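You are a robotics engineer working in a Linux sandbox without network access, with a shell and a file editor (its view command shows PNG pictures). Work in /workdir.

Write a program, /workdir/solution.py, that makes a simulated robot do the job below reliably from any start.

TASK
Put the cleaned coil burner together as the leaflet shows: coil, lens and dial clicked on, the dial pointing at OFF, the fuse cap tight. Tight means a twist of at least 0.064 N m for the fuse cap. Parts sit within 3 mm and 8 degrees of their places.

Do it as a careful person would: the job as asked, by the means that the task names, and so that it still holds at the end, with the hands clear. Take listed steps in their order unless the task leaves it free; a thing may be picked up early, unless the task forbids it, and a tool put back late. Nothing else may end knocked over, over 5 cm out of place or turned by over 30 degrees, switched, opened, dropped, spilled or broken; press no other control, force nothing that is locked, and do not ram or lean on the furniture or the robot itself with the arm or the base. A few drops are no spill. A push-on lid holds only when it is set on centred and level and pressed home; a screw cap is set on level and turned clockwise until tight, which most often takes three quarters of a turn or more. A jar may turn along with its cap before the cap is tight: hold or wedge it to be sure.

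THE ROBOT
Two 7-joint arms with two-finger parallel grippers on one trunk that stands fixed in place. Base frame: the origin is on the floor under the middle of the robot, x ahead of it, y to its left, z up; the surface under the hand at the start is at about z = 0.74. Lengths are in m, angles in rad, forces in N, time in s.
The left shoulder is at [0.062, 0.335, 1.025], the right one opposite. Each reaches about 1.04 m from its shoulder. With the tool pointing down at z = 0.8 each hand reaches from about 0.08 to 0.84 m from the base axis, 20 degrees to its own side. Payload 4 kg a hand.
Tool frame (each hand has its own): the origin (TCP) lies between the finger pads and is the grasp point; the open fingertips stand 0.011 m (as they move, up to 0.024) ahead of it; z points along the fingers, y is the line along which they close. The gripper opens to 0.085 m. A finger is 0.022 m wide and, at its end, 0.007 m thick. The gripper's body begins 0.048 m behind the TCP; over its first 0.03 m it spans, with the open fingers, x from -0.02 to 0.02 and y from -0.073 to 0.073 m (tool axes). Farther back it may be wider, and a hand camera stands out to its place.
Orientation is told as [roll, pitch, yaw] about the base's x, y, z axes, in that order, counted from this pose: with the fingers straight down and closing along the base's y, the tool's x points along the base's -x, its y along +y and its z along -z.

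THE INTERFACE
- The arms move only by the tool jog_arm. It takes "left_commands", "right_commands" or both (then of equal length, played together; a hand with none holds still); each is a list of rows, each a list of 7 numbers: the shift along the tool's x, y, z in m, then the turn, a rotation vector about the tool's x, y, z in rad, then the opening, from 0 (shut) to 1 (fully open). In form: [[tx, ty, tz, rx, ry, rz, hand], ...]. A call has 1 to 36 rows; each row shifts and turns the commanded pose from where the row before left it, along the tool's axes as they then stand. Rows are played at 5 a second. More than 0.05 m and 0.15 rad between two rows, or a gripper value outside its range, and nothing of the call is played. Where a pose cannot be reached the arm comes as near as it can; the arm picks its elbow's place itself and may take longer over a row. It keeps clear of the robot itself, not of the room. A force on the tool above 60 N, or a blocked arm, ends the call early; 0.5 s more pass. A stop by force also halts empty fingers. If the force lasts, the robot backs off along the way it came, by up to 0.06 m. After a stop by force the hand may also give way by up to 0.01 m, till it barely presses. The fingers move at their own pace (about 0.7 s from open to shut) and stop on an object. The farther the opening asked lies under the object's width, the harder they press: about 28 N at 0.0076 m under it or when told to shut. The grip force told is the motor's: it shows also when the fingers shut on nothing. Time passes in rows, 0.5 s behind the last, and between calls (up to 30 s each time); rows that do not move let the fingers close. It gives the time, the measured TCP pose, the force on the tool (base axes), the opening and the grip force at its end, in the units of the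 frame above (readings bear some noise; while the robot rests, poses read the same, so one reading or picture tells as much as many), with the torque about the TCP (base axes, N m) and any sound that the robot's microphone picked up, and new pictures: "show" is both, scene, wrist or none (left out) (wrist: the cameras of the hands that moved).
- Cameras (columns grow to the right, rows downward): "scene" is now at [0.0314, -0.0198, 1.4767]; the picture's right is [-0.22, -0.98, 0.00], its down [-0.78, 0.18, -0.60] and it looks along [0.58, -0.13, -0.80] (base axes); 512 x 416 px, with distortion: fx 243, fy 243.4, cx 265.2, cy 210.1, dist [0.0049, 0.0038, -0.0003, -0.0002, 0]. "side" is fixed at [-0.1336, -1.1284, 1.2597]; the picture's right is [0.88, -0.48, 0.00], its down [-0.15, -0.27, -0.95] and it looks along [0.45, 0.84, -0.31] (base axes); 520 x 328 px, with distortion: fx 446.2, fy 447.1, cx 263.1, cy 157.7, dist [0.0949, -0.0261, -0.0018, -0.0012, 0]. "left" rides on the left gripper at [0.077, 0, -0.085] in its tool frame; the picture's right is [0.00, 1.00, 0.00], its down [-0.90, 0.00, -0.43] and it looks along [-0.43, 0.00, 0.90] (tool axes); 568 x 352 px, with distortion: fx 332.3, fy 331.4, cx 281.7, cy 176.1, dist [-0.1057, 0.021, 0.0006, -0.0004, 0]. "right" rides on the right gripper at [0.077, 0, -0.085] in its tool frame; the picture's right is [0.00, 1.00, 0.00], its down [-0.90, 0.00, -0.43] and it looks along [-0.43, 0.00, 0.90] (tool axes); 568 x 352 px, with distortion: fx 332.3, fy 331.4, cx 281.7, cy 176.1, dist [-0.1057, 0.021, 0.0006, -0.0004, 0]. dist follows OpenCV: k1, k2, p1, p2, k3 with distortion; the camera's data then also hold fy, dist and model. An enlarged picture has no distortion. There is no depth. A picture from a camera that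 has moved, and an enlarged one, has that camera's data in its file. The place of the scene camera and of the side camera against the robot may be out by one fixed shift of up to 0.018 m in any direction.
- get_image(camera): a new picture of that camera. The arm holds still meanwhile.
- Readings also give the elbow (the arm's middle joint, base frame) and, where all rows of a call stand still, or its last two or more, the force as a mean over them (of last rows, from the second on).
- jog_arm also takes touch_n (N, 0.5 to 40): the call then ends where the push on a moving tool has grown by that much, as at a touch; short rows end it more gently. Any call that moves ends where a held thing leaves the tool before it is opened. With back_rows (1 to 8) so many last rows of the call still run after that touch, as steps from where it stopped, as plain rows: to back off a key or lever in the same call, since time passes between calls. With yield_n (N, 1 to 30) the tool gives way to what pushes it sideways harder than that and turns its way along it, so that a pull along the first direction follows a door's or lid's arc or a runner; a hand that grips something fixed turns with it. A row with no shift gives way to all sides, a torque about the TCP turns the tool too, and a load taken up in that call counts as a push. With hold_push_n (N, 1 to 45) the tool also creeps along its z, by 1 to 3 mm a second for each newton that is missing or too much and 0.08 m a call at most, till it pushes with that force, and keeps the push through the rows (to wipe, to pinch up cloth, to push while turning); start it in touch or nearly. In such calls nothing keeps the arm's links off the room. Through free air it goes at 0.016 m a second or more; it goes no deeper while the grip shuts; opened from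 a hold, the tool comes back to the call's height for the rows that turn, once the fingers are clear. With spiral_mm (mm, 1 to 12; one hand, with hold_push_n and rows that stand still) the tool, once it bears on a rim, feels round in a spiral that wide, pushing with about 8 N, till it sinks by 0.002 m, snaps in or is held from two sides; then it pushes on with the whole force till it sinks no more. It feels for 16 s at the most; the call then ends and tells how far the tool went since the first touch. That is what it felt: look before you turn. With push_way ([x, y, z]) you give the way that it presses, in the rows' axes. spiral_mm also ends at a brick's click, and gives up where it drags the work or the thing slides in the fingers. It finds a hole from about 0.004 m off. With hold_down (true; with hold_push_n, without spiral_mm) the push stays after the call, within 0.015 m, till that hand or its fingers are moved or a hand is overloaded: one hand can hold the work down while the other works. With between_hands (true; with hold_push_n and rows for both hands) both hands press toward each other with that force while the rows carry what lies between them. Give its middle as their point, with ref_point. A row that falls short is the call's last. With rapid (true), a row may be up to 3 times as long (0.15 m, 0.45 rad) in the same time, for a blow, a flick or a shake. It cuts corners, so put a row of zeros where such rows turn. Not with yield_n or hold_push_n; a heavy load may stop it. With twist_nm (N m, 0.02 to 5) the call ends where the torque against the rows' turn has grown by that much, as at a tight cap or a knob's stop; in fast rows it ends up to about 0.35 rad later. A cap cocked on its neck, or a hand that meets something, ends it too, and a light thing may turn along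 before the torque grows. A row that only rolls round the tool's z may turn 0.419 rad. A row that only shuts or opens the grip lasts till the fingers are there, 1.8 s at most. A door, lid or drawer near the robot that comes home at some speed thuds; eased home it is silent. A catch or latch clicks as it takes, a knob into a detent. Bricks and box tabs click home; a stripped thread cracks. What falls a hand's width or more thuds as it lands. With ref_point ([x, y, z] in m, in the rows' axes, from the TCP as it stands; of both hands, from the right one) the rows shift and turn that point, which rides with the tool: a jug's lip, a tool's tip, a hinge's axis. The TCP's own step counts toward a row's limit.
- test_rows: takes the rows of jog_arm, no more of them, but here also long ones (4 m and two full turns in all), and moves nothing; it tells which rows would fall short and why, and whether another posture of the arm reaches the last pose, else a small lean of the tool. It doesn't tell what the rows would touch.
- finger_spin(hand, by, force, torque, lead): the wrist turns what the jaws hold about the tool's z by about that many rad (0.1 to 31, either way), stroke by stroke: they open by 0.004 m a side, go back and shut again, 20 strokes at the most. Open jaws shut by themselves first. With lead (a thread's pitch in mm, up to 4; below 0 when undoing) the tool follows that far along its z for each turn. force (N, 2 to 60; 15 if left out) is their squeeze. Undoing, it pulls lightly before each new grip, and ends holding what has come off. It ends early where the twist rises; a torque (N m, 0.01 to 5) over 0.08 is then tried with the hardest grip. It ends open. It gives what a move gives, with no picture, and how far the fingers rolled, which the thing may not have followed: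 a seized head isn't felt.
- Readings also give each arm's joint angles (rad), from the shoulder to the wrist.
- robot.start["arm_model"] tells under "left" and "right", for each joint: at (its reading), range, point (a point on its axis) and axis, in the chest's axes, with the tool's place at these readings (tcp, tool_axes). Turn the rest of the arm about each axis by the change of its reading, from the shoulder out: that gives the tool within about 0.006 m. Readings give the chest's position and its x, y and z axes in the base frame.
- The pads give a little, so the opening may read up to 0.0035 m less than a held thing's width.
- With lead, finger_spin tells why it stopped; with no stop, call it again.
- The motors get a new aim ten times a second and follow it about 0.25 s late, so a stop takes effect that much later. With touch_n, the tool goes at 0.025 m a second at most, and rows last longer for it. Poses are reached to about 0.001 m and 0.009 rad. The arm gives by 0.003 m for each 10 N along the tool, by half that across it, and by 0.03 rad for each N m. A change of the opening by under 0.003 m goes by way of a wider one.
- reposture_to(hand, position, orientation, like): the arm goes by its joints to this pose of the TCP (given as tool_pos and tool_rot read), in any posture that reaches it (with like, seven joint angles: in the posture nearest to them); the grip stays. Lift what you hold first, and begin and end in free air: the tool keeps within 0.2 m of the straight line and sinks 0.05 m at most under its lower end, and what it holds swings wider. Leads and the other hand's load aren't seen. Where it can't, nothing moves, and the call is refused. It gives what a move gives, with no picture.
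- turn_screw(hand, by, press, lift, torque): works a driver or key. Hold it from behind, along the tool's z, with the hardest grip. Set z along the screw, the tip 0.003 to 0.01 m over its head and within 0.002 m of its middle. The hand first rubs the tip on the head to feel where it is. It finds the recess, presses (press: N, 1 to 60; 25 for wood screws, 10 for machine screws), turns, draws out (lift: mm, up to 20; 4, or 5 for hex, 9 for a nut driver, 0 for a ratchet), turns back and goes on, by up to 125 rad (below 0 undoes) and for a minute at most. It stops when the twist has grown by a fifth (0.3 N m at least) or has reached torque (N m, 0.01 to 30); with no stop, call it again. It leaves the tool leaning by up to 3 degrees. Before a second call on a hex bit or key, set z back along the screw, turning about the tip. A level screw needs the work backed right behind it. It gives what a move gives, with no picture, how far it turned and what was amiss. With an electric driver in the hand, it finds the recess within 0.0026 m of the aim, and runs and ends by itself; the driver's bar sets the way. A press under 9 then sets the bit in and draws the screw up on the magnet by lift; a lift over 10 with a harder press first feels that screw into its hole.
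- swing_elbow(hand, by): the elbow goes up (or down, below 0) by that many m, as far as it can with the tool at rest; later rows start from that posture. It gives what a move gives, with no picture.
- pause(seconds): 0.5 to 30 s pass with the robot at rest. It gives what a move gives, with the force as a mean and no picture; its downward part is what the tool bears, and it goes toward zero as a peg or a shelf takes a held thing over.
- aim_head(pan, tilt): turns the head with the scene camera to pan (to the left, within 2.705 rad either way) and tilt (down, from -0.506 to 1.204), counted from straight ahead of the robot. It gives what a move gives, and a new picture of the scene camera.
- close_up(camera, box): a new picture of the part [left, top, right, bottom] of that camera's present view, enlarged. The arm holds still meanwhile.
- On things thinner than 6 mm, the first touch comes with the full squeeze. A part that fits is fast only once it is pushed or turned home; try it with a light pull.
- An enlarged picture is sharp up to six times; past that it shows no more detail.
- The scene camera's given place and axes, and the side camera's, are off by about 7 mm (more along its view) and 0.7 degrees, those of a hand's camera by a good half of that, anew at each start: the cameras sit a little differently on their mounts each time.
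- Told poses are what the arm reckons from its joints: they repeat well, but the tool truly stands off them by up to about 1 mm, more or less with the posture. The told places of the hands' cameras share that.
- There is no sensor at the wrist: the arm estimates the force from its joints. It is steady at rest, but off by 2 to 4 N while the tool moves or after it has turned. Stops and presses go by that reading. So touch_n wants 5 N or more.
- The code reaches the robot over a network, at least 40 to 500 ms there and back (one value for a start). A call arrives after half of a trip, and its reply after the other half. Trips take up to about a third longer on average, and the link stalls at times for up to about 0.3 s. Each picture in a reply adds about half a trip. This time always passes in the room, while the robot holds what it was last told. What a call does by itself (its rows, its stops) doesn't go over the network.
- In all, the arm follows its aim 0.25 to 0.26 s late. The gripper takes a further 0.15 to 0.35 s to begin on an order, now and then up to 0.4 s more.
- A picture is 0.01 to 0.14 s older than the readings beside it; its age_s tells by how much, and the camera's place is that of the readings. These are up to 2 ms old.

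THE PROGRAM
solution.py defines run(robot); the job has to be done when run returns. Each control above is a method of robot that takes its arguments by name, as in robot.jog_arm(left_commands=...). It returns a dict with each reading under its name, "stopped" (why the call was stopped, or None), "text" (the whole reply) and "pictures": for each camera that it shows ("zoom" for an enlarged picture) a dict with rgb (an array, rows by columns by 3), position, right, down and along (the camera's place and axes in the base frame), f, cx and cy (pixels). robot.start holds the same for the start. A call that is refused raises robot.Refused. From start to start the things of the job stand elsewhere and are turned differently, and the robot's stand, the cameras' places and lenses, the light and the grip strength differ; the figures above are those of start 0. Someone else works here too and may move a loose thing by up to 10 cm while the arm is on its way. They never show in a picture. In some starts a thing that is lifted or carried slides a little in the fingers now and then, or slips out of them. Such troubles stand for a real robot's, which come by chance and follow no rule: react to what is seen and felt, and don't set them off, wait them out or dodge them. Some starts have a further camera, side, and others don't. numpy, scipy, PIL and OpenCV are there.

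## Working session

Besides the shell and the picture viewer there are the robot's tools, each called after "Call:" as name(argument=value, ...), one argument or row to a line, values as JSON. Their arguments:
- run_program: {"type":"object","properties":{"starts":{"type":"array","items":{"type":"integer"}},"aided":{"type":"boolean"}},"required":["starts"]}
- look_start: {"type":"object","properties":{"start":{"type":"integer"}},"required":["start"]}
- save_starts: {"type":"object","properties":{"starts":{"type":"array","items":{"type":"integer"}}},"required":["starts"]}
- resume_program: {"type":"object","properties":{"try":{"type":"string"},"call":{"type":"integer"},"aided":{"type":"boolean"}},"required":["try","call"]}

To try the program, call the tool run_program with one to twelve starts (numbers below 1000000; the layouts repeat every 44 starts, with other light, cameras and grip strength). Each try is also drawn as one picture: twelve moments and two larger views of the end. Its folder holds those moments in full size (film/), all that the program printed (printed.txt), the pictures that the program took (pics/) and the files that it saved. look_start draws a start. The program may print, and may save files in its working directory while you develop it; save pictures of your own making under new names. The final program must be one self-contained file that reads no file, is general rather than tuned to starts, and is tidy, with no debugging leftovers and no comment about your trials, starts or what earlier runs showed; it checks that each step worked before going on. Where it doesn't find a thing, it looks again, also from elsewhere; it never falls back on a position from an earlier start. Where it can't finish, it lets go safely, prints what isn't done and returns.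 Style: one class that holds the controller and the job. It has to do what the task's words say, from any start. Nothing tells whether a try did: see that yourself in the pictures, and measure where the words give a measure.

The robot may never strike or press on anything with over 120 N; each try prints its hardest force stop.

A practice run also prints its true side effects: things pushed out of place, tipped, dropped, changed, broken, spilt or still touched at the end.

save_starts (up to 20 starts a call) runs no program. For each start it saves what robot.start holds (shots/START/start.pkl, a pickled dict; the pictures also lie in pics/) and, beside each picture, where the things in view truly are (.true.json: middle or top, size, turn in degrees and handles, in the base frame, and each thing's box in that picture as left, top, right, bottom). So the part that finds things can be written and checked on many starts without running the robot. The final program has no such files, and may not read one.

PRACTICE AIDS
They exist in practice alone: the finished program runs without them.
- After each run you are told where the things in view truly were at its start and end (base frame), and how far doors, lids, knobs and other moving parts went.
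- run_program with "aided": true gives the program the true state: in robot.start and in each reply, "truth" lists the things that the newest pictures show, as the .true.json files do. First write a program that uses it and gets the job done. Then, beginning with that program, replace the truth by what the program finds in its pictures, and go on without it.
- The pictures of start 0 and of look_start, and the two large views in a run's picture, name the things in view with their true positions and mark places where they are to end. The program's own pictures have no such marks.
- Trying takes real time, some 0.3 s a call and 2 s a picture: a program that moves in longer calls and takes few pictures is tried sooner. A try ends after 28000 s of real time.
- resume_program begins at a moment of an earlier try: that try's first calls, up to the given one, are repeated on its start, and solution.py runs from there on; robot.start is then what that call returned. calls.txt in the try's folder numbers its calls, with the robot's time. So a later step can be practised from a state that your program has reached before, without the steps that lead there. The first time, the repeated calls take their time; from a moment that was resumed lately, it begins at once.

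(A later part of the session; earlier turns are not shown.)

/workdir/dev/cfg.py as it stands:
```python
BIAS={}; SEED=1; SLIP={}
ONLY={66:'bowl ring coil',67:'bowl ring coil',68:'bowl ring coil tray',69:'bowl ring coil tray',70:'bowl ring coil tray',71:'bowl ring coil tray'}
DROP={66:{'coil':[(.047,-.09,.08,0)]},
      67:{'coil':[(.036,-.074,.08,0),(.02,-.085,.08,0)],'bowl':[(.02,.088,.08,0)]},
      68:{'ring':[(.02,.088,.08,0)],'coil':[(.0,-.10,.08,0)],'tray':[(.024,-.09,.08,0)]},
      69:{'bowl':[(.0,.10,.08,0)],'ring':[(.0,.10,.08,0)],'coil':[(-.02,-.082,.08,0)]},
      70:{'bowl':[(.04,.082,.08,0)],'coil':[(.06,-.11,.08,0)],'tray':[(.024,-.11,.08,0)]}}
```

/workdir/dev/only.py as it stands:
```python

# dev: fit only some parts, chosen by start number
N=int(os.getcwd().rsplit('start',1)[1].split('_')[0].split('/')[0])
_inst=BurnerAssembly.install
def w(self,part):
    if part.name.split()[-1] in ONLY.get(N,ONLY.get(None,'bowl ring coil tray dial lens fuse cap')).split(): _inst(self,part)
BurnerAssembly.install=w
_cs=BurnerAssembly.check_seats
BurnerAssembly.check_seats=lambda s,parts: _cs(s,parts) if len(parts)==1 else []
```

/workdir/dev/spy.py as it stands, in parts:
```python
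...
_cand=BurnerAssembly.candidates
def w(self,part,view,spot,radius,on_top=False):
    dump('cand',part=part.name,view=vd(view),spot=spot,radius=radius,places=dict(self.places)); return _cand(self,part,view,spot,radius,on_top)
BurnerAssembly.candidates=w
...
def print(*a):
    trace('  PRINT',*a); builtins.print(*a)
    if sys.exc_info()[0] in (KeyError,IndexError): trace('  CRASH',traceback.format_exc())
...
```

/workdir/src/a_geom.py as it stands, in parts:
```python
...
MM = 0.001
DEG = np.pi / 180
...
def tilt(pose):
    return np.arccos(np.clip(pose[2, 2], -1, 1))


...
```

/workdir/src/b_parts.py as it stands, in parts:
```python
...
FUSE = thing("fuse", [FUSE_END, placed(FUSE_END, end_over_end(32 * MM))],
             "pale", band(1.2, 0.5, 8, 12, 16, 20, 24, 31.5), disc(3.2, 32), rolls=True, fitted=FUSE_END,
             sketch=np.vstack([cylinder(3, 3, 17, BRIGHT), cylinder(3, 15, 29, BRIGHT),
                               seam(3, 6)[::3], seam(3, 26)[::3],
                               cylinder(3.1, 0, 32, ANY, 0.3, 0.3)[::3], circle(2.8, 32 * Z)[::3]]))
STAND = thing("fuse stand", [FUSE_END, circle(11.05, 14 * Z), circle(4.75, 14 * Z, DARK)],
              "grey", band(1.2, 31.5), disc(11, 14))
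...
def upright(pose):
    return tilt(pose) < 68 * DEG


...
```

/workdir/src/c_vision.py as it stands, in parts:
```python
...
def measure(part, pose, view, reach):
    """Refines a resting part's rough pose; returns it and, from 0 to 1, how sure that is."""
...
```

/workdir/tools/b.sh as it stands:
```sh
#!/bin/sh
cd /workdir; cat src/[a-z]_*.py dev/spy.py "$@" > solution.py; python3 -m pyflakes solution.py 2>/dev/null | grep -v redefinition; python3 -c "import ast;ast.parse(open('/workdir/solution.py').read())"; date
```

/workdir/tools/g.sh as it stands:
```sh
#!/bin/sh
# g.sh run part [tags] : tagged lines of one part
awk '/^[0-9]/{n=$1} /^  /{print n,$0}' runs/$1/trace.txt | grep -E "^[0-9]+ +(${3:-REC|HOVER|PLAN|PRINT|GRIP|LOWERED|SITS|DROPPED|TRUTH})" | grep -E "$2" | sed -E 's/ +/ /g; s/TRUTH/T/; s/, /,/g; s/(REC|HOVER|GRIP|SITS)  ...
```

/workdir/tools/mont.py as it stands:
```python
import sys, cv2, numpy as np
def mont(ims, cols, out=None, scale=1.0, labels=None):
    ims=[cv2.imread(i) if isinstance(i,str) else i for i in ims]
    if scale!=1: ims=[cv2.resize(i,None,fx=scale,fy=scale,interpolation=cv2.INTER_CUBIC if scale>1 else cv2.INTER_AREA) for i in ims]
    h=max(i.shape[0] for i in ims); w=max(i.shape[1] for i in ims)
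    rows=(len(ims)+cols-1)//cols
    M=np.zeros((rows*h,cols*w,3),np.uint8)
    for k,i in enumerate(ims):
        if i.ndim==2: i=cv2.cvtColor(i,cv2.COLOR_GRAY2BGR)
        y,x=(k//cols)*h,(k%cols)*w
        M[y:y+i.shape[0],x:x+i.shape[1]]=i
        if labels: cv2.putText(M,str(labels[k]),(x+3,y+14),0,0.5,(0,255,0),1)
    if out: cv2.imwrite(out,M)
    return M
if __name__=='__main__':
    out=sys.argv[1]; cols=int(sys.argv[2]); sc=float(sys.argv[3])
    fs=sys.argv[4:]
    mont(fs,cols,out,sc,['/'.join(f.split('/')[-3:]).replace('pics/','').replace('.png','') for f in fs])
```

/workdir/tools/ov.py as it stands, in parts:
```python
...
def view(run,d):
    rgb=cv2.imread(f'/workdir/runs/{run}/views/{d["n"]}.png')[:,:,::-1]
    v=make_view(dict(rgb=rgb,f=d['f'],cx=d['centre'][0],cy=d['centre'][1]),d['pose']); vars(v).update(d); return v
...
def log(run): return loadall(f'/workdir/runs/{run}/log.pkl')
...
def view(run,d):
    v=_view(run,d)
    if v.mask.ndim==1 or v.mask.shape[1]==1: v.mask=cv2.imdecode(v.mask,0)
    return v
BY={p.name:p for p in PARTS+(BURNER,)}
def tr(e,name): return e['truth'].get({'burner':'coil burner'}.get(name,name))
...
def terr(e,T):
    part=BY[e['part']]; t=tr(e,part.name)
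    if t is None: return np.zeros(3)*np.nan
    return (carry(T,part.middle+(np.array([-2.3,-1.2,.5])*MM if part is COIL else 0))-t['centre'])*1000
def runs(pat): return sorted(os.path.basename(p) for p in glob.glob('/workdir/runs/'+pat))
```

Call:
run_program(
  starts=[66,67,68,69,70],
  aided=true,
)

```text
start 66: the program crashed; ended at 30 s after 16 calls; force stops 0; side effects: none; picture: runs/025_start66/film.png
truly, at the start (base frame, m): drip bowl middle [0.335, 0.129, 0.759], turned -90.0 degrees; trim ring middle [0.521, 0.154, 0.755], turned -90.0 degrees; fuse middle [0.331, -0.181, 0.766], turned -90.0 degrees; crumb tray middle [0.301, -0.303, 0.762], turned 120.0 degrees; heating coil middle [0.565, -0.211, 0.76], turned -96.0 degrees; heat dial middle [0.35, -0.024, 0.76], turned 18.0 degrees; lamp lens middle [0.263, 0.026, 0.747], turned 57.0 degrees; fuse cap middle [0.289, -0.118, 0.763], turned -172.0 degrees; sesame tin middle [0.556, -0.41, 0.759], turned -82.0 degrees; coil burner middle [0.502, -0.046, 0.784], turned -90.0 degrees; starch packet middle [0.471, -0.453, 0.758], turned -85.0 degrees; mirin flask middle [0.391, -0.455, 0.756], turned -94.0 degrees; bamboo board middle [0.451, -0.046, 0.752], turned -90.0 degrees; ginger tin middle [0.561, -0.49, 0.76], turned -102.0 degrees; tamari flask middle [0.316, -0.455, 0.756], turned -87.0 degrees; green teacup middle [0.674, 0.089, 0.773], turned -90.0 degrees
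truly, at the end (base frame, m): drip bowl middle [0.335, 0.129, 0.759], turned -90.0 degrees; trim ring middle [0.521, 0.154, 0.755], turned -90.0 degrees; fuse middle [0.331, -0.181, 0.766], turned -90.0 degrees; crumb tray middle [0.301, -0.303, 0.762], turned 120.0 degrees; heating coil middle [0.565, -0.211, 0.76], turned -96.0 degrees; heat dial middle [0.35, -0.024, 0.76], turned 18.0 degrees; lamp lens middle [0.263, 0.026, 0.747], turned 57.0 degrees; fuse cap middle [0.289, -0.118, 0.763], turned -172.0 degrees; coil burner middle [0.502, -0.046, 0.784], turned -90.0 degrees; bamboo board middle [0.451, -0.046, 0.752], turned -90.0 degrees; green teacup middle [0.674, 0.089, 0.773], turned -90.0 degrees; white cruet middle [0.666, 0.169, 0.778], turned -50.0 degrees; dinner tray middle [0.394, 0.434, 0.749], turned -90.0 degrees; burner leaflet middle [0.818, -0.136, 0.873], turned -90.0 degrees; yellow shaker middle [0.661, 0.239, 0.766], turned -90.0 degrees; blue napkin middle [0.594, 0.404, 0.761], its own corners [[0.541, 0.518, 0.741], [0.585, 0.414, 0.741], [0.635, 0.308, 0.741], [0.639, 0.46, 0.742]], 21% lying open
truly, parts that move: brown carton left bottom flap turns from 90 (shut) to 0 (open) degrees: 0 at the start, 0 to 0 on the way, 0 at the end
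Traceback (most recent call last):
  File "solution.py", line 1735, in run
    try: BurnerAssembly(Spy(robot)).assemble()
         ~~~~~~~~~~~~~~~~~~~~~~~~~~~~~~~~~~~^^
  File "solution.py", line 1624, in assemble
    self.get_bearings()
    ~~~~~~~~~~~~~~~~~^^
  File "solution.py", line 1187, in get_bearings
    self.locate(BURNER)
    ~~~~~~~~~~~^^^^^^^^
  File "solution.py", line 1176, in locate
    pose = self.inspect(part, spot, side)
  File "solution.py", line 1149, in inspect
    for _, guess in distinct(part, self.candidates(part, wide, spot, 0.15, *way), 2 + len(guises(part))):
                                   ~~~~~~~~~~~~~~~^^^^^^^^^^^^^^^^^^^^^^^^^^^^^^
TypeError: w() takes from 5 to 6 positional arguments but 7 were given

start 67: the program crashed; ended at 40 s after 28 calls; force stops 0; side effects: none; picture: runs/025_start67/film.png
truly, at the start (base frame, m): drip bowl middle [0.339, 0.233, 0.759], turned -58.0 degrees; trim ring middle [0.521, 0.204, 0.755], turned -90.0 degrees; fuse middle [0.331, -0.131, 0.766], turned -90.0 degrees; crumb tray middle [0.412, -0.252, 0.762], turned 120.0 degrees; heating coil middle [0.562, -0.226, 0.76], turned 149.0 degrees; heat dial middle [0.328, 0.018, 0.76], turned 67.0 degrees; lamp lens middle [0.351, 0.104, 0.757], turned 92.0 degrees; fuse cap middle [0.267, -0.026, 0.753], turned -166.0 degrees; sesame tin middle [0.556, -0.36, 0.759], turned -82.0 degrees; white cruet middle [0.666, 0.219, 0.778], turned -50.0 degrees; yellow shaker middle [0.661, 0.289, 0.766], turned -90.0 degrees; coil burner middle [0.502, 0.004, 0.784], turned -90.0 degrees; starch packet middle [0.471, -0.403, 0.758], turned -85.0 degrees; green teacup middle [0.674, 0.139, 0.773], turned -90.0 degrees; mirin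 flask middle [0.391, -0.405, 0.756], turned -94.0 degrees; bamboo board middle [0.451, 0.004, 0.752], turned -90.0 degrees
truly, at the end (base frame, m): drip bowl middle [0.339, 0.233, 0.759], turned -58.0 degrees; trim ring middle [0.521, 0.204, 0.755], turned -90.0 degrees; fuse middle [0.331, -0.131, 0.766], turned -90.0 degrees; crumb tray middle [0.412, -0.252, 0.762], turned 120.0 degrees; heating coil middle [0.562, -0.226, 0.76], turned 149.0 degrees; heat dial middle [0.328, 0.018, 0.76], turned 67.0 degrees; lamp lens middle [0.351, 0.104, 0.757], turned 92.0 degrees; fuse cap middle [0.267, -0.026, 0.753], turned -166.0 degrees; coil burner middle [0.502, 0.004, 0.784], turned -90.0 degrees; bamboo board middle [0.451, 0.004, 0.752], turned -90.0 degrees; green teacup middle [0.674, 0.139, 0.773], turned -90.0 degrees; mirin flask middle [0.391, -0.405, 0.756], turned -94.0 degrees; tamari flask middle [0.316, -0.405, 0.756], turned -87.0 degrees; white cruet middle [0.666, 0.219, 0.778], turned -50.0 degrees; burner leaflet middle [0.827, -0.052, 0.873], turned -89.0 degrees; starch packet middle [0.471, -0.403, 0.758], turned -85.0 degrees
truly, parts that move: brown carton left bottom flap turns from 90 (shut) to 0 (open) degrees: 0 at the start, 0 to 0 on the way, 0 at the end; brown carton left wall turns from 90 (shut) to 0 (open) degrees: 2 at the start, 2 to 2 on the way, 2 at the end
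Traceback (most recent call last):
  File "solution.py", line 1735, in run
    try: BurnerAssembly(Spy(robot)).assemble()
         ~~~~~~~~~~~~~~~~~~~~~~~~~~~~~~~~~~~^^
  File "solution.py", line 1624, in assemble
    self.get_bearings()
    ~~~~~~~~~~~~~~~~~^^
  File "solution.py", line 1187, in get_bearings
    self.locate(BURNER)
    ~~~~~~~~~~~^^^^^^^^
  File "solution.py", line 1176, in locate
    pose = self.inspect(part, spot, side)
  File "solution.py", line 1149, in inspect
    for _, guess in distinct(part, self.candidates(part, wide, spot, 0.15, *way), 2 + len(guises(part))):
                                   ~~~~~~~~~~~~~~~^^^^^^^^^^^^^^^^^^^^^^^^^^^^^^
TypeError: w() takes from 5 to 6 positional arguments but 7 were given

start 68: the program crashed; ended at 57 s after 28 calls; force stops 0; side effects: none; picture: runs/025_start68/film.png
truly, at the start (base frame, m): drip bowl middle [0.284, 0.317, 0.759], turned 132.0 degrees; trim ring middle [0.471, 0.304, 0.755], turned -90.0 degrees; fuse middle [0.281, -0.031, 0.766], turned -90.0 degrees; crumb tray middle [0.277, -0.166, 0.762], turned -100.0 degrees; heating coil middle [0.482, -0.072, 0.76], turned -42.0 degrees; heat dial middle [0.214, 0.151, 0.75], turned 98.0 degrees; lamp lens middle [0.287, 0.207, 0.757], turned 77.0 degrees; fuse cap middle [0.305, 0.013, 0.763], turned -146.0 degrees; coil burner middle [0.452, 0.104, 0.784], turned -90.0 degrees; yellow shaker middle [0.611, 0.389, 0.766], turned -90.0 degrees; white cruet middle [0.616, 0.319, 0.778], turned -50.0 degrees; bamboo board middle [0.401, 0.104, 0.752], turned -90.0 degrees; blue napkin middle [0.544, 0.554, 0.761], its own corners [[0.491, 0.668, 0.741], [0.535, 0.564, 0.741], [0.585, 0.458, 0.741], [0.589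, 0.61, 0.742]], 21% lying open; green teacup middle [0.624, 0.239, 0.773], turned -90.0 degrees; dinner tray middle [0.344, 0.584, 0.749], turned -90.0 degrees; sesame tin middle [0.506, -0.26, 0.759], turned -82.0 degrees
truly, at the end (base frame, m): drip bowl middle [0.284, 0.317, 0.759], turned 132.0 degrees; trim ring middle [0.471, 0.304, 0.755], turned -90.0 degrees; crumb tray middle [0.277, -0.166, 0.762], turned -100.0 degrees; heating coil middle [0.482, -0.072, 0.76], turned -42.0 degrees; heat dial middle [0.214, 0.151, 0.75], turned 98.0 degrees; lamp lens middle [0.287, 0.207, 0.757], turned 77.0 degrees; fuse cap middle [0.305, 0.013, 0.763], turned -146.0 degrees; coil burner middle [0.452, 0.104, 0.784], turned -90.0 degrees; bamboo board middle [0.401, 0.104, 0.752], turned -90.0 degrees; green teacup middle [0.624, 0.239, 0.773], turned -90.0 degrees; burner leaflet middle [0.768, 0.075, 0.873], turned -89.0 degrees; mirin flask middle [0.341, -0.305, 0.756], turned -94.0 degrees; starch packet middle [0.421, -0.303, 0.758], turned -85.0 degrees; white cruet middle [0.616, 0.319, 0.778], turned -50.0 degrees; brown carton left wall middle [0.366, -0.475, 0.748], turned to 2.0 degrees (shut 90.0, open 0.0); tamari flask middle [0.266, -0.305, 0.756], turned -87.0 degrees
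truly, parts that move: brown carton left wall turns from 90 (shut) to 0 (open) degrees: 2 at the start, 2 to 2 on the way, 2 at the end; brown carton left bottom flap turns from 90 (shut) to 0 (open) degrees: 0 at the start, 0 to 0 on the way, 0 at the end; brown carton left top flap turns from 90 (shut) to 0 (open) degrees: 0 at the start, 0 to 0 on the way, 0 at the end
Traceback (most recent call last):
  File "solution.py", line 1735, in run
    try: BurnerAssembly(Spy(robot)).assemble()
         ~~~~~~~~~~~~~~~~~~~~~~~~~~~~~~~~~~~^^
  File "solution.py", line 1624, in assemble
    self.get_bearings()
    ~~~~~~~~~~~~~~~~~^^
  File "solution.py", line 1187, in get_bearings
    self.locate(BURNER)
    ~~~~~~~~~~~^^^^^^^^
  File "solution.py", line 1176, in locate
    pose = self.inspect(part, spot, side)
  File "solution.py", line 1149, in inspect
    for _, guess in distinct(part, self.candidates(part, wide, spot, 0.15, *way), 2 + len(guises(part))):
                                   ~~~~~~~~~~~~~~~^^^^^^^^^^^^^^^^^^^^^^^^^^^^^^
TypeError: w() takes from 5 to 6 positional arguments but 7 were given

start 69: the program crashed; ended at 35 s after 28 calls; force stops 0; side effects: none; picture: runs/025_start69/film.png
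truly, at the start (base frame, m): drip bowl middle [0.313, 0.286, 0.759], turned -85.0 degrees; trim ring middle [0.493, 0.283, 0.755], turned 74.0 degrees; fuse middle [0.331, -0.081, 0.766], turned -90.0 degrees; crumb tray middle [0.332, -0.197, 0.762], turned -9.0 degrees; heating coil middle [0.548, -0.195, 0.76], turned 52.0 degrees; heat dial middle [0.273, 0.074, 0.755], turned 75.0 degrees; lamp lens middle [0.355, 0.113, 0.757], turned 141.0 degrees; fuse cap middle [0.297, -0.047, 0.763], turned 175.0 degrees; coil burner middle [0.502, 0.054, 0.784], turned -90.0 degrees; white cruet middle [0.666, 0.269, 0.778], turned -50.0 degrees; sesame tin middle [0.556, -0.31, 0.759], turned -82.0 degrees; green teacup middle [0.674, 0.189, 0.773], turned -90.0 degrees; yellow shaker middle [0.661, 0.339, 0.766], turned -90.0 degrees; starch packet middle [0.471, -0.353, 0.758], turned -85.0 degrees; bamboo board middle [0.451, 0.054, 0.752], turned -90.0 degrees; mirin flask middle [0.391, -0.355, 0.756], turned -94.0 degrees
truly, at the end (base frame, m): drip bowl middle [0.313, 0.286, 0.759], turned -85.0 degrees; trim ring middle [0.493, 0.283, 0.755], turned 74.0 degrees; fuse middle [0.331, -0.081, 0.766], turned -90.0 degrees; crumb tray middle [0.332, -0.197, 0.762], turned -9.0 degrees; heating coil middle [0.548, -0.195, 0.76], turned 52.0 degrees; heat dial middle [0.273, 0.074, 0.755], turned 75.0 degrees; lamp lens middle [0.355, 0.113, 0.757], turned 141.0 degrees; fuse cap middle [0.297, -0.047, 0.763], turned 175.0 degrees; coil burner middle [0.502, 0.054, 0.784], turned -90.0 degrees; bamboo board middle [0.451, 0.054, 0.752], turned -90.0 degrees; green teacup middle [0.674, 0.189, 0.773], turned -90.0 degrees; mirin flask middle [0.391, -0.355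, 0.756], turned -94.0 degrees; tamari flask middle [0.316, -0.355, 0.756], turned -87.0 degrees; starch packet middle [0.471, -0.353, 0.758], turned -85.0 degrees; burner leaflet middle [0.824, -0.025, 0.873], turned -89.0 degrees; white cruet middle [0.666, 0.269, 0.778], turned -50.0 degrees
truly, parts that move: brown carton left bottom flap turns from 90 (shut) to 0 (open) degrees: 0 at the start, 0 to 0 on the way, 0 at the end; brown carton left wall turns from 90 (shut) to 0 (open) degrees: 2 at the start, 2 to 2 on the way, 2 at the end; brown carton front bottom flap turns from 90 (shut) to 0 (open) degrees: 0 at the start, 0 to 0 on the way, 0 at the end
Traceback (most recent call last):
  File "solution.py", line 1735, in run
    try: BurnerAssembly(Spy(robot)).assemble()
         ~~~~~~~~~~~~~~~~~~~~~~~~~~~~~~~~~~~^^
  File "solution.py", line 1624, in assemble
    self.get_bearings()
    ~~~~~~~~~~~~~~~~~^^
  File "solution.py", line 1187, in get_bearings
    self.locate(BURNER)
    ~~~~~~~~~~~^^^^^^^^
  File "solution.py", line 1176, in locate
    pose = self.inspect(part, spot, side)
  File "solution.py", line 1149, in inspect
    for _, guess in distinct(part, self.candidates(part, wide, spot, 0.15, *way), 2 + len(guises(part))):
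                                   ~~~~~~~~~~~~~~~^^^^^^^^^^^^^^^^^^^^^^^^^^^^^^
TypeError: w() takes from 5 to 6 positional arguments but 7 were given

start 70: the program crashed; ended at 41 s after 28 calls; force stops 0; side effects: none; picture: runs/025_start70/film.png
truly, at the start (base frame, m): drip bowl middle [0.406, 0.204, 0.759], turned -90.0 degrees; trim ring middle [0.571, 0.204, 0.755], turned -90.0 degrees; fuse middle [0.381, -0.131, 0.766], turned -90.0 degrees; crumb tray middle [0.451, -0.261, 0.762], turned 83.0 degrees; heating coil middle [0.582, -0.171, 0.76], turned -126.0 degrees; heat dial middle [0.313, 0.01, 0.75], turned 165.0 degrees; lamp lens middle [0.354, 0.108, 0.757], turned -18.0 degrees; fuse cap middle [0.315, -0.105, 0.753], turned 121.0 degrees; coil burner middle [0.552, 0.004, 0.784], turned -90.0 degrees; white cruet middle [0.716, 0.219, 0.778], turned -50.0 degrees; yellow shaker middle [0.711, 0.289, 0.766], turned -90.0 degrees; green teacup middle [0.724, 0.139, 0.773], turned -90.0 degrees; bamboo board middle [0.501, 0.004, 0.752], turned -90.0 degrees; dinner tray middle [0.444, 0.484, 0.749], turned -90.0 degrees; blue napkin middle [0.644, 0.454, 0.761], its own corners [[0.591, 0.568, 0.741], [0.635, 0.464, 0.741], [0.685, 0.358, 0.741], [0.689, 0.51, 0.742]], 21% lying open; mirin flask middle [0.441, -0.405, 0.756], turned -94.0 degrees
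truly, at the end (base frame, m): drip bowl middle [0.406, 0.204, 0.759], turned -90.0 degrees; trim ring middle [0.571, 0.204, 0.755], turned -90.0 degrees; fuse middle [0.381, -0.131, 0.766], turned -90.0 degrees; crumb tray middle [0.451, -0.261, 0.762], turned 83.0 degrees; heating coil middle [0.582, -0.171, 0.76], turned -126.0 degrees; heat dial middle [0.313, 0.01, 0.75], turned 165.0 degrees; lamp lens middle [0.354, 0.108, 0.757], turned -18.0 degrees; fuse cap middle [0.315, -0.105, 0.753], turned 121.0 degrees; coil burner middle [0.552, 0.004, 0.784], turned -90.0 degrees; bamboo board middle [0.501, 0.004, 0.752], turned -90.0 degrees; green teacup middle [0.724, 0.139, 0.773], turned -90.0 degrees; tamari flask middle [0.366, -0.405, 0.756], turned -87.0 degrees; mirin flask middle [0.441, -0.405, 0.756], turned -94.0 degrees; burner leaflet middle [0.872, -0.039, 0.873], turned -90.0 degrees; white cruet middle [0.716, 0.219, 0.778], turned -50.0 degrees; starch packet middle [0.521, -0.403, 0.758], turned -85.0 degrees
truly, parts that move: brown carton left bottom flap turns from 90 (shut) to 0 (open) degrees: 0 at the start, 0 to 0 on the way, 0 at the end; brown carton left wall turns from 90 (shut) to 0 (open) degrees: 2 at the start, 2 to 2 on the way, 2 at the end; brown carton front bottom flap turns from 90 (shut) to 0 (open) degrees: 0 at the start, 0 to 0 on the way, 0 at the end
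Traceback (most recent call last):
  File "solution.py", line 1735, in run
    try: BurnerAssembly(Spy(robot)).assemble()
         ~~~~~~~~~~~~~~~~~~~~~~~~~~~~~~~~~~~^^
  File "solution.py", line 1624, in assemble
    self.get_bearings()
    ~~~~~~~~~~~~~~~~~^^
  File "solution.py", line 1187, in get_bearings
    self.locate(BURNER)
    ~~~~~~~~~~~^^^^^^^^
  File "solution.py", line 1176, in locate
    pose = self.inspect(part, spot, side)
  File "solution.py", line 1149, in inspect
    for _, guess in distinct(part, self.candidates(part, wide, spot, 0.15, *way), 2 + len(guises(part))):
                                   ~~~~~~~~~~~~~~~^^^^^^^^^^^^^^^^^^^^^^^^^^^^^^
TypeError: w() takes from 5 to 6 positional arguments but 7 were given
```

```bash
cd /workdir && sed -i 's/^def w(self,part,view,spot,radius,on_top=False):/def w(self,part,view,spot,radius,*way):/; s/return _cand(self,part,view,spot,radius,on_top)/return _cand(self,part,view,spot,radius,*way)/' dev/spy.py && rm -rf runs/025_* && tools/b.sh dev/cfg.py dev/only.py dev/drop.py
```

```text
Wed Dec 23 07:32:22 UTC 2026
```

Call:
run_program(
  starts=[67],
  aided=true,
)

```text
start 67: the program crashed; ended at 160 s after 90 calls; force stops 0; side effects: none; picture: runs/026_start67/film.png
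truly, at the start (base frame, m): drip bowl middle [0.339, 0.233, 0.759], turned -58.0 degrees; trim ring middle [0.521, 0.204, 0.755], turned -90.0 degrees; fuse middle [0.331, -0.131, 0.766], turned -90.0 degrees; crumb tray middle [0.412, -0.252, 0.762], turned 120.0 degrees; heating coil middle [0.562, -0.226, 0.76], turned 149.0 degrees; heat dial middle [0.328, 0.018, 0.76], turned 67.0 degrees; lamp lens middle [0.351, 0.104, 0.757], turned 92.0 degrees; fuse cap middle [0.267, -0.026, 0.753], turned -166.0 degrees; sesame tin middle [0.556, -0.36, 0.759], turned -82.0 degrees; white cruet middle [0.666, 0.219, 0.778], turned -50.0 degrees; yellow shaker middle [0.661, 0.289, 0.766], turned -90.0 degrees; coil burner middle [0.502, 0.004, 0.784], turned -90.0 degrees; starch packet middle [0.471, -0.403, 0.758], turned -85.0 degrees; green teacup middle [0.674, 0.139, 0.773], turned -90.0 degrees; mirin flask middle [0.391, -0.405, 0.756], turned -94.0 degrees; bamboo board middle [0.451, 0.004, 0.752], turned -90.0 degrees
truly, at the end (base frame, m): drip bowl middle [0.518, 0.144, 0.77], turned -64.0 degrees; trim ring middle [0.521, 0.204, 0.755], turned -90.0 degrees; fuse middle [0.331, -0.131, 0.766], turned -90.0 degrees; crumb tray middle [0.412, -0.252, 0.762], turned 119.0 degrees; heating coil middle [0.562, -0.226, 0.76], turned 149.0 degrees; heat dial middle [0.328, 0.018, 0.76], turned 67.0 degrees; lamp lens middle [0.351, 0.104, 0.757], turned 92.0 degrees; fuse cap middle [0.267, -0.026, 0.753], turned -166.0 degrees; coil burner middle [0.502, 0.004, 0.784], turned -90.0 degrees; bamboo board middle [0.451, 0.004, 0.752], turned -90.0 degrees; green teacup middle [0.674, 0.139, 0.773], turned -90.0 degrees; mirin flask middle [0.391, -0.405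, 0.756], turned -94.0 degrees; tamari flask middle [0.316, -0.405, 0.756], turned -87.0 degrees; starch packet middle [0.471, -0.403, 0.758], turned -85.0 degrees; white cruet middle [0.666, 0.219, 0.778], turned -50.0 degrees; burner leaflet middle [0.827, -0.052, 0.873], turned -89.0 degrees
truly, parts that move: brown carton left bottom flap turns from 90 (shut) to 0 (open) degrees: 0 at the start, 0 to 0 on the way, 0 at the end; brown carton left wall turns from 90 (shut) to 0 (open) degrees: 2 at the start, 2 to 2 on the way, 2 at the end
The drip bowl: dropped on purpose.
The drip bowl: the fingers met something on their way down.
solution.py:559: RuntimeWarning: Mean of empty slice.
  level = np.mean([edges.point[:, 2].mean() for edges in outlines])
  ret = ret.dtype.type(ret / rcount)
Traceback (most recent call last):
  File "solution.py", line 1735, in run
    try: BurnerAssembly(Spy(robot)).assemble()
         ~~~~~~~~~~~~~~~~~~~~~~~~~~~~~~~~~~~^^
  File "solution.py", line 1626, in assemble
    self.install(part)
    ~~~~~~~~~~~~^^^^^^
  File "solution.py", line 1754, in w
    if part.name.split()[-1] in ONLY.get(N,ONLY.get(None,'bowl ring coil tray dial lens fuse cap')).split(): _inst(self,part)
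                                                                                                             ~~~~~^^^^^^^^^^^
  File "solution.py", line 1612, in install
    self.locate(BURNER)
    ~~~~~~~~~~~^^^^^^^^
  File "solution.py", line 1176, in locate
    pose = self.inspect(part, spot, side)
  File "solution.py", line 1151, in inspect
    pose, sureness, _ = best_guise(part, recognise, guess, view)
                        ~~~~~~~~~~^^^^^^^^^^^^^^^^^^^^^^^^^^^^^^
  File "solution.py", line 1687, in best_guise
    t=time.time(); r=_bg(part,method,guess,view,*a); k='hover' if a else 'rec'
                     ~~~^^^^^^^^^^^^^^^^^^^^^^^^^^^
  File "solution.py", line 692, in best_guise
    return max(((*method(guise, *arguments), guise) for guise in guises(part)),
  File "solution.py", line 692, in <genexpr>
    return max(((*method(guise, *arguments), guise) for guise in guises(part)),
                  ~~~~~~^^^^^^^^^^^^^^^^^^^
  File "solution.py", line 680, in recognise
    for _, rough in search(part, view, guesses, 0.01 + 0.2 * part.size, cell)[:5]:
                    ~~~~~~^^^^^^^^^^^^^^^^^^^^^^^^^^^^^^^^^^^^^^^^^^^^^^^^^^^
  File "solution.py", line 563, in search
    span = int(np.ptp(flat, axis=0).max() / cell) + 6
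           ~~~^^^^^^^^^^^^^^^^^^^^^^^^^^^^^^^^^^^
ValueError: cannot convert float NaN to integer
```

```bash
cd /workdir && r=$(ls runs | tail -1); echo $r; tools/g.sh $r '.' 'REC|HOVER|PLAN|PRINT|LOWERED|SITS|DROPPED|CRASH|FINAL' | cut -c1-140
```

```text
026_start67
29 REC burner [502.5 3.6 750.5 h-0.0 t0.0] 0.75 err(0.5 -0.4 0.5 t0 h-0)
43 REC bowl [339.5 232.4 750.5 h0.0 t0.0] 0.98 err(0.5 -0.6 1.0 t0)
53 PLAN bowl right cost 1.97 seat True yaw 0.00 tilt 0.00 yaw -0.39 tilt 0.00
57 HOVER bowl t0 0.92 err(0.0 -0.3 1.0 t0)
64 DROPPED bowl
64 PRINT The bowl: dropped on purpose.
69 REC burner [502.1 3.7 750.2 h-0.1 t0.0] 0.82 err(0.1 -0.3 0.2 t0 h-0)
76 REC bowl [516.8 147.3 750.2 h-0.0 t0.0] 0.88 err(-1.2 3.3 -10.3 t0)
77 PLAN bowl left cost 0.01 seat True yaw 2.36 tilt 0.00 yaw 1.96 tilt 0.00
81 HOVER bowl t0 0.28 err(-2.6 6.1 -10.3 t0)
82 REC bowl [515.4 150.1 750.2 h-0.0 t0.0] 0.86 err(-2.5 6.1 -10.3 t0)
85 PRINT The bowl: the fingers met something on their way down.
90 CRASH Traceback (most recent call last):
```

```bash
cd /workdir && cat > tools/t13.py <<'EOF'
# in measure: how often is the flat pose taken although it fits worse
exec(open('/workdir/tools/ov.py').read())
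_fit=fit; L=[]
def fit(*a,**k):
    r=_fit(*a,**k); L.append(r); return r
for run in runs(sys.argv[1]):
    for e in log(run):
        if e['kind'] not in('rec','hover') or e['part'] in('burner',): continue
        p=BY[e['part']]
        if not np.abs(terr(e,e['out'][0])[:2]).max()<8 or e['out'][1]<.55: continue
        v=view(run,e['view']); L.clear(); g=STAND if p is FUSE and upright(e['out'][0]) else p
        T,s=measure(g,e['out'][0],v,2.5*MM)
        free=L[1]; fl=max(L[2:],key=lambda r:r[1]) if L[2:] else None
        if fl and fl[1]<.85*free[1]: print(run,v.n,p.name,e['kind'],f'free {free[1]:.2f} t{tilt(free[0])/DEG:.0f}',terr(e,free[0]),f'flat {fl[1]:.2f}',terr(e,fl[0]),'true t',tr(e,p.name)['tilt'])
EOF
export OMP_NUM_THREADS=1; python3 tools/t13.py '02[46]*' > /tmp/a.txt & OMP_NUM_THREADS=1 python3 tools/t13.py '02[12]*' > /tmp/b.txt; wait; cat /tmp/a.txt /tmp/b.txt
```

```text
024_start64 102 trim ring rec free 0.99 t29 [-0.51  0.41 -0.35] flat 0.22 [0.19 0.42 0.86] true t 29
024_start64 107 trim ring hover free 0.98 t29 [-0.54  0.29 -0.39] flat 0.22 [-0.64 -0.07  0.17] true t 29
024_start64 158 heating coil rec free 0.87 t15 [0.22 0.3  1.15] flat 0.57 [-1.28 -1.12 -1.61] true t 15
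024_start64 163 heating coil hover free 0.87 t15 [ 0.14 -0.08  0.79] flat 0.33 [-1.23  0.27 -1.6 ] true t 15
024_start64 260 heat dial rec free 0.98 t28 [ 0.53 -0.18  1.33] flat 0.20 [-1.19 -1.29  3.75] true t 28
024_start64 266 heat dial hover free 0.98 t28 [ 0.41 -1.15  1.32] flat 0.23 [-0.03  4.59 -6.25] true t 28
024_start64 372 lamp lens rec free 0.87 t92 [1.78 1.36 2.39] flat 0.66 [ 0.8   0.76 -0.47] true t 90
024_start65 59 drip bowl hover free 0.92 t2 [-0.38 -0.36 -0.53] flat 0.63 [-0.67 -0.04 -0.25] true t 2
024_start65 97 trim ring rec free 0.99 t25 [ 0.06  0.07 -0.31] flat 0.22 [0.05 0.42 1.29] true t 24
024_start65 102 trim ring hover free 0.96 t25 [-0.21 -0.31 -0.18] flat 0.25 [-0.05 -1.05 -0.19] true t 24
024_start65 145 heating coil hover free 0.95 t0 [-0.28  1.07  0.02] flat 0.75 [-0.42  0.79 -0.94] true t 0
024_start66 69 drip bowl rec free 0.95 t7 [-1.15 -0.02  0.27] flat 0.32 [-0.86  3.13 -7.06] true t 8
024_start66 74 drip bowl hover free 0.91 t8 [-0.99  0.04  0.13] flat 0.17 [ 2.53  3.8  -7.06] true t 8
024_start67 62 drip bowl rec free 0.99 t35 [ 1.02 -0.34  0.2 ] flat 0.15 [ 1.89 -1.54  2.67] true t 35
024_start67 67 drip bowl hover free 0.97 t35 [1.08 0.   0.08] flat 0.26 [ 1.11 -0.35  1.54] true t 35
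024_start67 103 trim ring rec free 0.96 t4 [ 0.8  -0.23  0.6 ] flat 0.58 [ 0.22 -0.17 -1.17] true t 4
024_start67 108 trim ring hover free 0.96 t4 [ 0.98 -0.12  0.55] flat 0.67 [0.96 0.67 2.77] true t 4
024_start68 48 drip bowl hover free 0.93 t0 [-0.05  0.12  0.77] flat 0.65 [-0.15  0.23  0.27] true t 0
024_start68 61 drip bowl rec free 0.98 t37 [-0.74 -0.56  0.12] flat 0.18 [ 0.15  0.08 -0.19] true t 37
024_start68 66 drip bowl hover free 0.94 t37 [-0.2  -0.14 -0.32] flat 0.20 [-0.35 -1.41 -1.1 ] true t 37
024_start68 102 trim ring rec free 0.98 t28 [-0.99  0.    0.48] flat 0.21 [ 0.12 -0.4   3.15] true t 28
024_start68 107 trim ring hover free 0.99 t28 [0.05 0.1  0.35] flat 0.24 [-0.18  0.6   1.21] true t 28
024_start68 158 heating coil rec free 0.79 t8 [-0.59 -0.17  0.26] flat 0.44 [-0.74 -0.38  1.27] true t 8
024_start68 163 heating coil hover free 0.89 t8 [ 0.41 -0.22  0.07] flat 0.45 [-0.36 -1.18  0.84] true t 8
024_start70 103 trim ring rec free 0.99 t27 [-0.03  0.89 -0.53] flat 0.23 [0.66 1.03 2.55] true t 27
024_start70 108 trim ring hover free 0.96 t27 [ 0.23  0.73 -0.31] flat 0.24 [-0.05 -0.84  0.39] true t 27
024_start70 153 heating coil rec free 0.81 t8 [ 0.38 -0.63 -0.43] flat 0.61 [1.11 0.62 1.79] true t 8
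024_start70 158 heating coil hover free 0.86 t8 [ 0.22 -0.36  0.19] flat 0.44 [0.42 0.86 2.01] true t 8
024_start72 105 heating coil hover free 0.94 t0 [-1.07 -0.21 -0.59] flat 0.68 [-1.03  0.16  0.52] true t 0
024_start72 171 heat dial rec free 0.99 t30 [ 0.66 -0.14  1.38] flat 0.29 [ 0.1   2.47 -6.96] true t 30
024_start72 176 heat dial hover free 0.99 t29 [ 0.7  -1.05  2.21] flat 0.34 [ 1.75 -1.37  3.04] true t 30
024_start72 298 fuse hover free 0.58 t8 [-1.17 -0.45  2.36] flat 0.30 [-3.13 -1.24  0.66] true t 0
024_start73 127 crumb tray hover free 0.93 t1 [0.58 0.06 0.05] flat 0.78 [0.65 0.86 0.57] true t 0
024_start73 201 heat dial hover free 0.91 t180 [-1.17  0.85  1.69] flat 0.70 [ 2.13 -0.72 -0.15] true t 180
024_start73 230 heat dial hover free 0.93 t180 [-0.17  0.41  1.73] flat 0.70 [2.88 1.92 0.1 ] true t 180
024_start73 254 heat dial rec free 0.85 t90 [0.14 1.56 4.46] flat 0.68 [ 0.52  0.15 -0.01] true t 90
024_start73 264 heat dial hover free 0.89 t90 [0.77 1.05 2.01] flat 0.73 [ 0.73 -0.23 -0.01] true t 90
024_start73 292 heat dial hover free 0.96 t0 [0.69 1.67 1.65] flat 0.71 [ 1.1   0.16 -0.17] true t 0
026_start67 76 drip bowl rec free 0.50 t4 [-1.78  3.65 -9.46] flat 0.38 [ -1.83   4.01 -10.29] true t 0
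026_start67 82 drip bowl rec free 0.38 t2 [-2.81  5.79 -7.65] flat 0.26 [ -3.91   7.92 -10.29] true t 0
021_start15 81 trim ring rec free 0.98 t23 [ 0.28 -0.7  -0.44] flat 0.23 [ 0.44 -1.79 -0.12] true t 23
021_start15 86 trim ring hover free 0.95 t23 [ 0.06 -0.77 -0.13] flat 0.25 [ 0.07 -1.27 -1.55] true t 23
021_start15 206 heat dial hover free 0.91 t0 [-0.57  0.84  1.19] flat 0.74 [ 0.77  0.47 -0.18] true t 0
021_start16 94 heating coil hover free 0.97 t0 [ 0.91  0.53 -0.15] flat 0.74 [ 0.8   0.21 -1.12] true t 0
021_start17 107 heating coil hover free 0.92 t0 [0.98 0.12 0.15] flat 0.58 [ 0.61 -0.1  -0.83] true t 0
021_start17 178 heat dial hover free 0.96 t0 [-0.23  0.86  1.55] flat 0.72 [ 1.07  0.47 -0.24] true t 0
021_start18 168 heat dial rec free 0.95 t27 [-0.38  0.11  0.4 ] flat 0.36 [-3.59 -1.17  3.53] true t 27
021_start18 173 heat dial hover free 0.99 t27 [ 0.02 -0.43  1.64] flat 0.29 [ 1.08 -1.67  3.53] true t 27
021_start19 76 trim ring rec free 0.98 t21 [-0.94 -0.48 -0.51] flat 0.28 [ 1.35 -2.65  3.75] true t 21
021_start19 81 trim ring hover free 0.99 t21 [-0.72 -0.7  -0.36] flat 0.18 [-0.44 -0.33  0.2 ] true t 21
021_start19 196 heat dial rec free 0.99 t22 [-0.94  0.34  1.18] flat 0.53 [-3.49 -1.64  5.24] true t 23
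021_start19 201 heat dial hover free 0.93 t22 [-0.43  0.43  1.68] flat 0.47 [1.83 0.45 5.24] true t 23
021_start47 265 fuse cap hover free 1.00 t0 [-0.2   0.7   1.33] flat 0.83 [ 0.26  0.2  -0.09] true t 0
021_start55 53 drip bowl hover free 0.98 t0 [ 0.   -0.05  0.54] flat 0.70 [-0.1  -0.29  1.44] true t 0
021_start55 185 heat dial hover free 0.99 t0 [ 0.66 -0.08  1.7 ] flat 0.82 [0.61 0.64 0.18] true t 0
022_start20 187 heat dial rec free 0.93 t28 [0.86 0.08 0.52] flat 0.19 [-0.97 -1.16  3.46] true t 28
022_start20 192 heat dial hover free 0.98 t28 [ 0.45 -0.71  1.3 ] flat 0.30 [-0.72  4.4  -6.54] true t 28
022_start21 92 heating coil hover free 0.99 t0 [-0.97 -0.11  1.1 ] flat 0.65 [-1.14 -0.31  0.05] true t 0
022_start22 130 crumb tray hover free 0.74 t3 [ 2.12 -0.24 -2.78] flat 0.52 [ 1.8  -2.05 -0.56] true t 0
022_start22 191 heat dial hover free 0.97 t0 [-0.84  0.92  0.58] flat 0.75 [ 0.33 -0.44 -0.92] true t 0
022_start23 231 fuse rec free 0.91 t1 [  1.62  -3.98 -12.01] flat 0.77 [-0.72 -0.44  0.77] true t 0
022_start25 118 heating coil hover free 0.96 t0 [ 1.   -0.31 -0.1 ] flat 0.55 [ 0.88 -0.58 -1.35] true t 0
022_start25 247 crumb tray rec free 0.96 t2 [-1.09 -0.87 -2.91] flat 0.80 [-0.5   0.01 -0.6 ] true t 0
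022_start26 185 heat dial hover free 0.95 t0 [1.03 0.41 1.28] flat 0.67 [-0.77  0.1  -0.34] true t 0
022_start26 237 fuse rec free 0.92 t1 [  1.45  -3.08 -11.  ] flat 0.75 [-0.32  0.53  0.86] true t 0
022_start27 85 trim ring rec free 0.99 t23 [0.23 1.8  1.18] flat 0.20 [0.27 1.29 1.42] true t 23
022_start27 90 trim ring hover free 0.95 t23 [0.43 0.82 0.85] flat 0.26 [0.53 0.82 0.19] true t 23
022_start27 196 heat dial hover free 0.98 t0 [ 1.03 -0.38  1.37] flat 0.81 [ 0.68  0.21 -0.03] true t 0
022_start28 49 drip bowl hover free 0.94 t0 [-1.06  0.42  0.17] flat 0.60 [-0.86  0.59 -0.58] true t 0
022_start28 72 trim ring hover free 0.98 t0 [-1.04  0.04  0.14] flat 0.60 [-1.18  0.06 -0.91] true t 0
022_start28 171 heat dial rec free 0.97 t29 [-1.02  0.96  0.56] flat 0.30 [-4.12 -0.41  3.38] true t 30
022_start28 176 heat dial hover free 0.99 t30 [ 0.24 -0.07  1.7 ] flat 0.31 [ 1.61 -1.1   3.38] true t 30
022_start30 102 heating coil hover free 0.96 t0 [0.69 0.34 0.45] flat 0.79 [ 0.58  0.37 -0.17] true t 0
022_start30 167 heat dial rec free 0.96 t27 [-0.24  0.35  0.86] flat 0.33 [-3.69  1.43  3.99] true t 27
022_start30 172 heat dial hover free 0.94 t25 [-0.86  0.58  0.88] flat 0.24 [ 3.19 -5.5  -6.01] true t 27
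```

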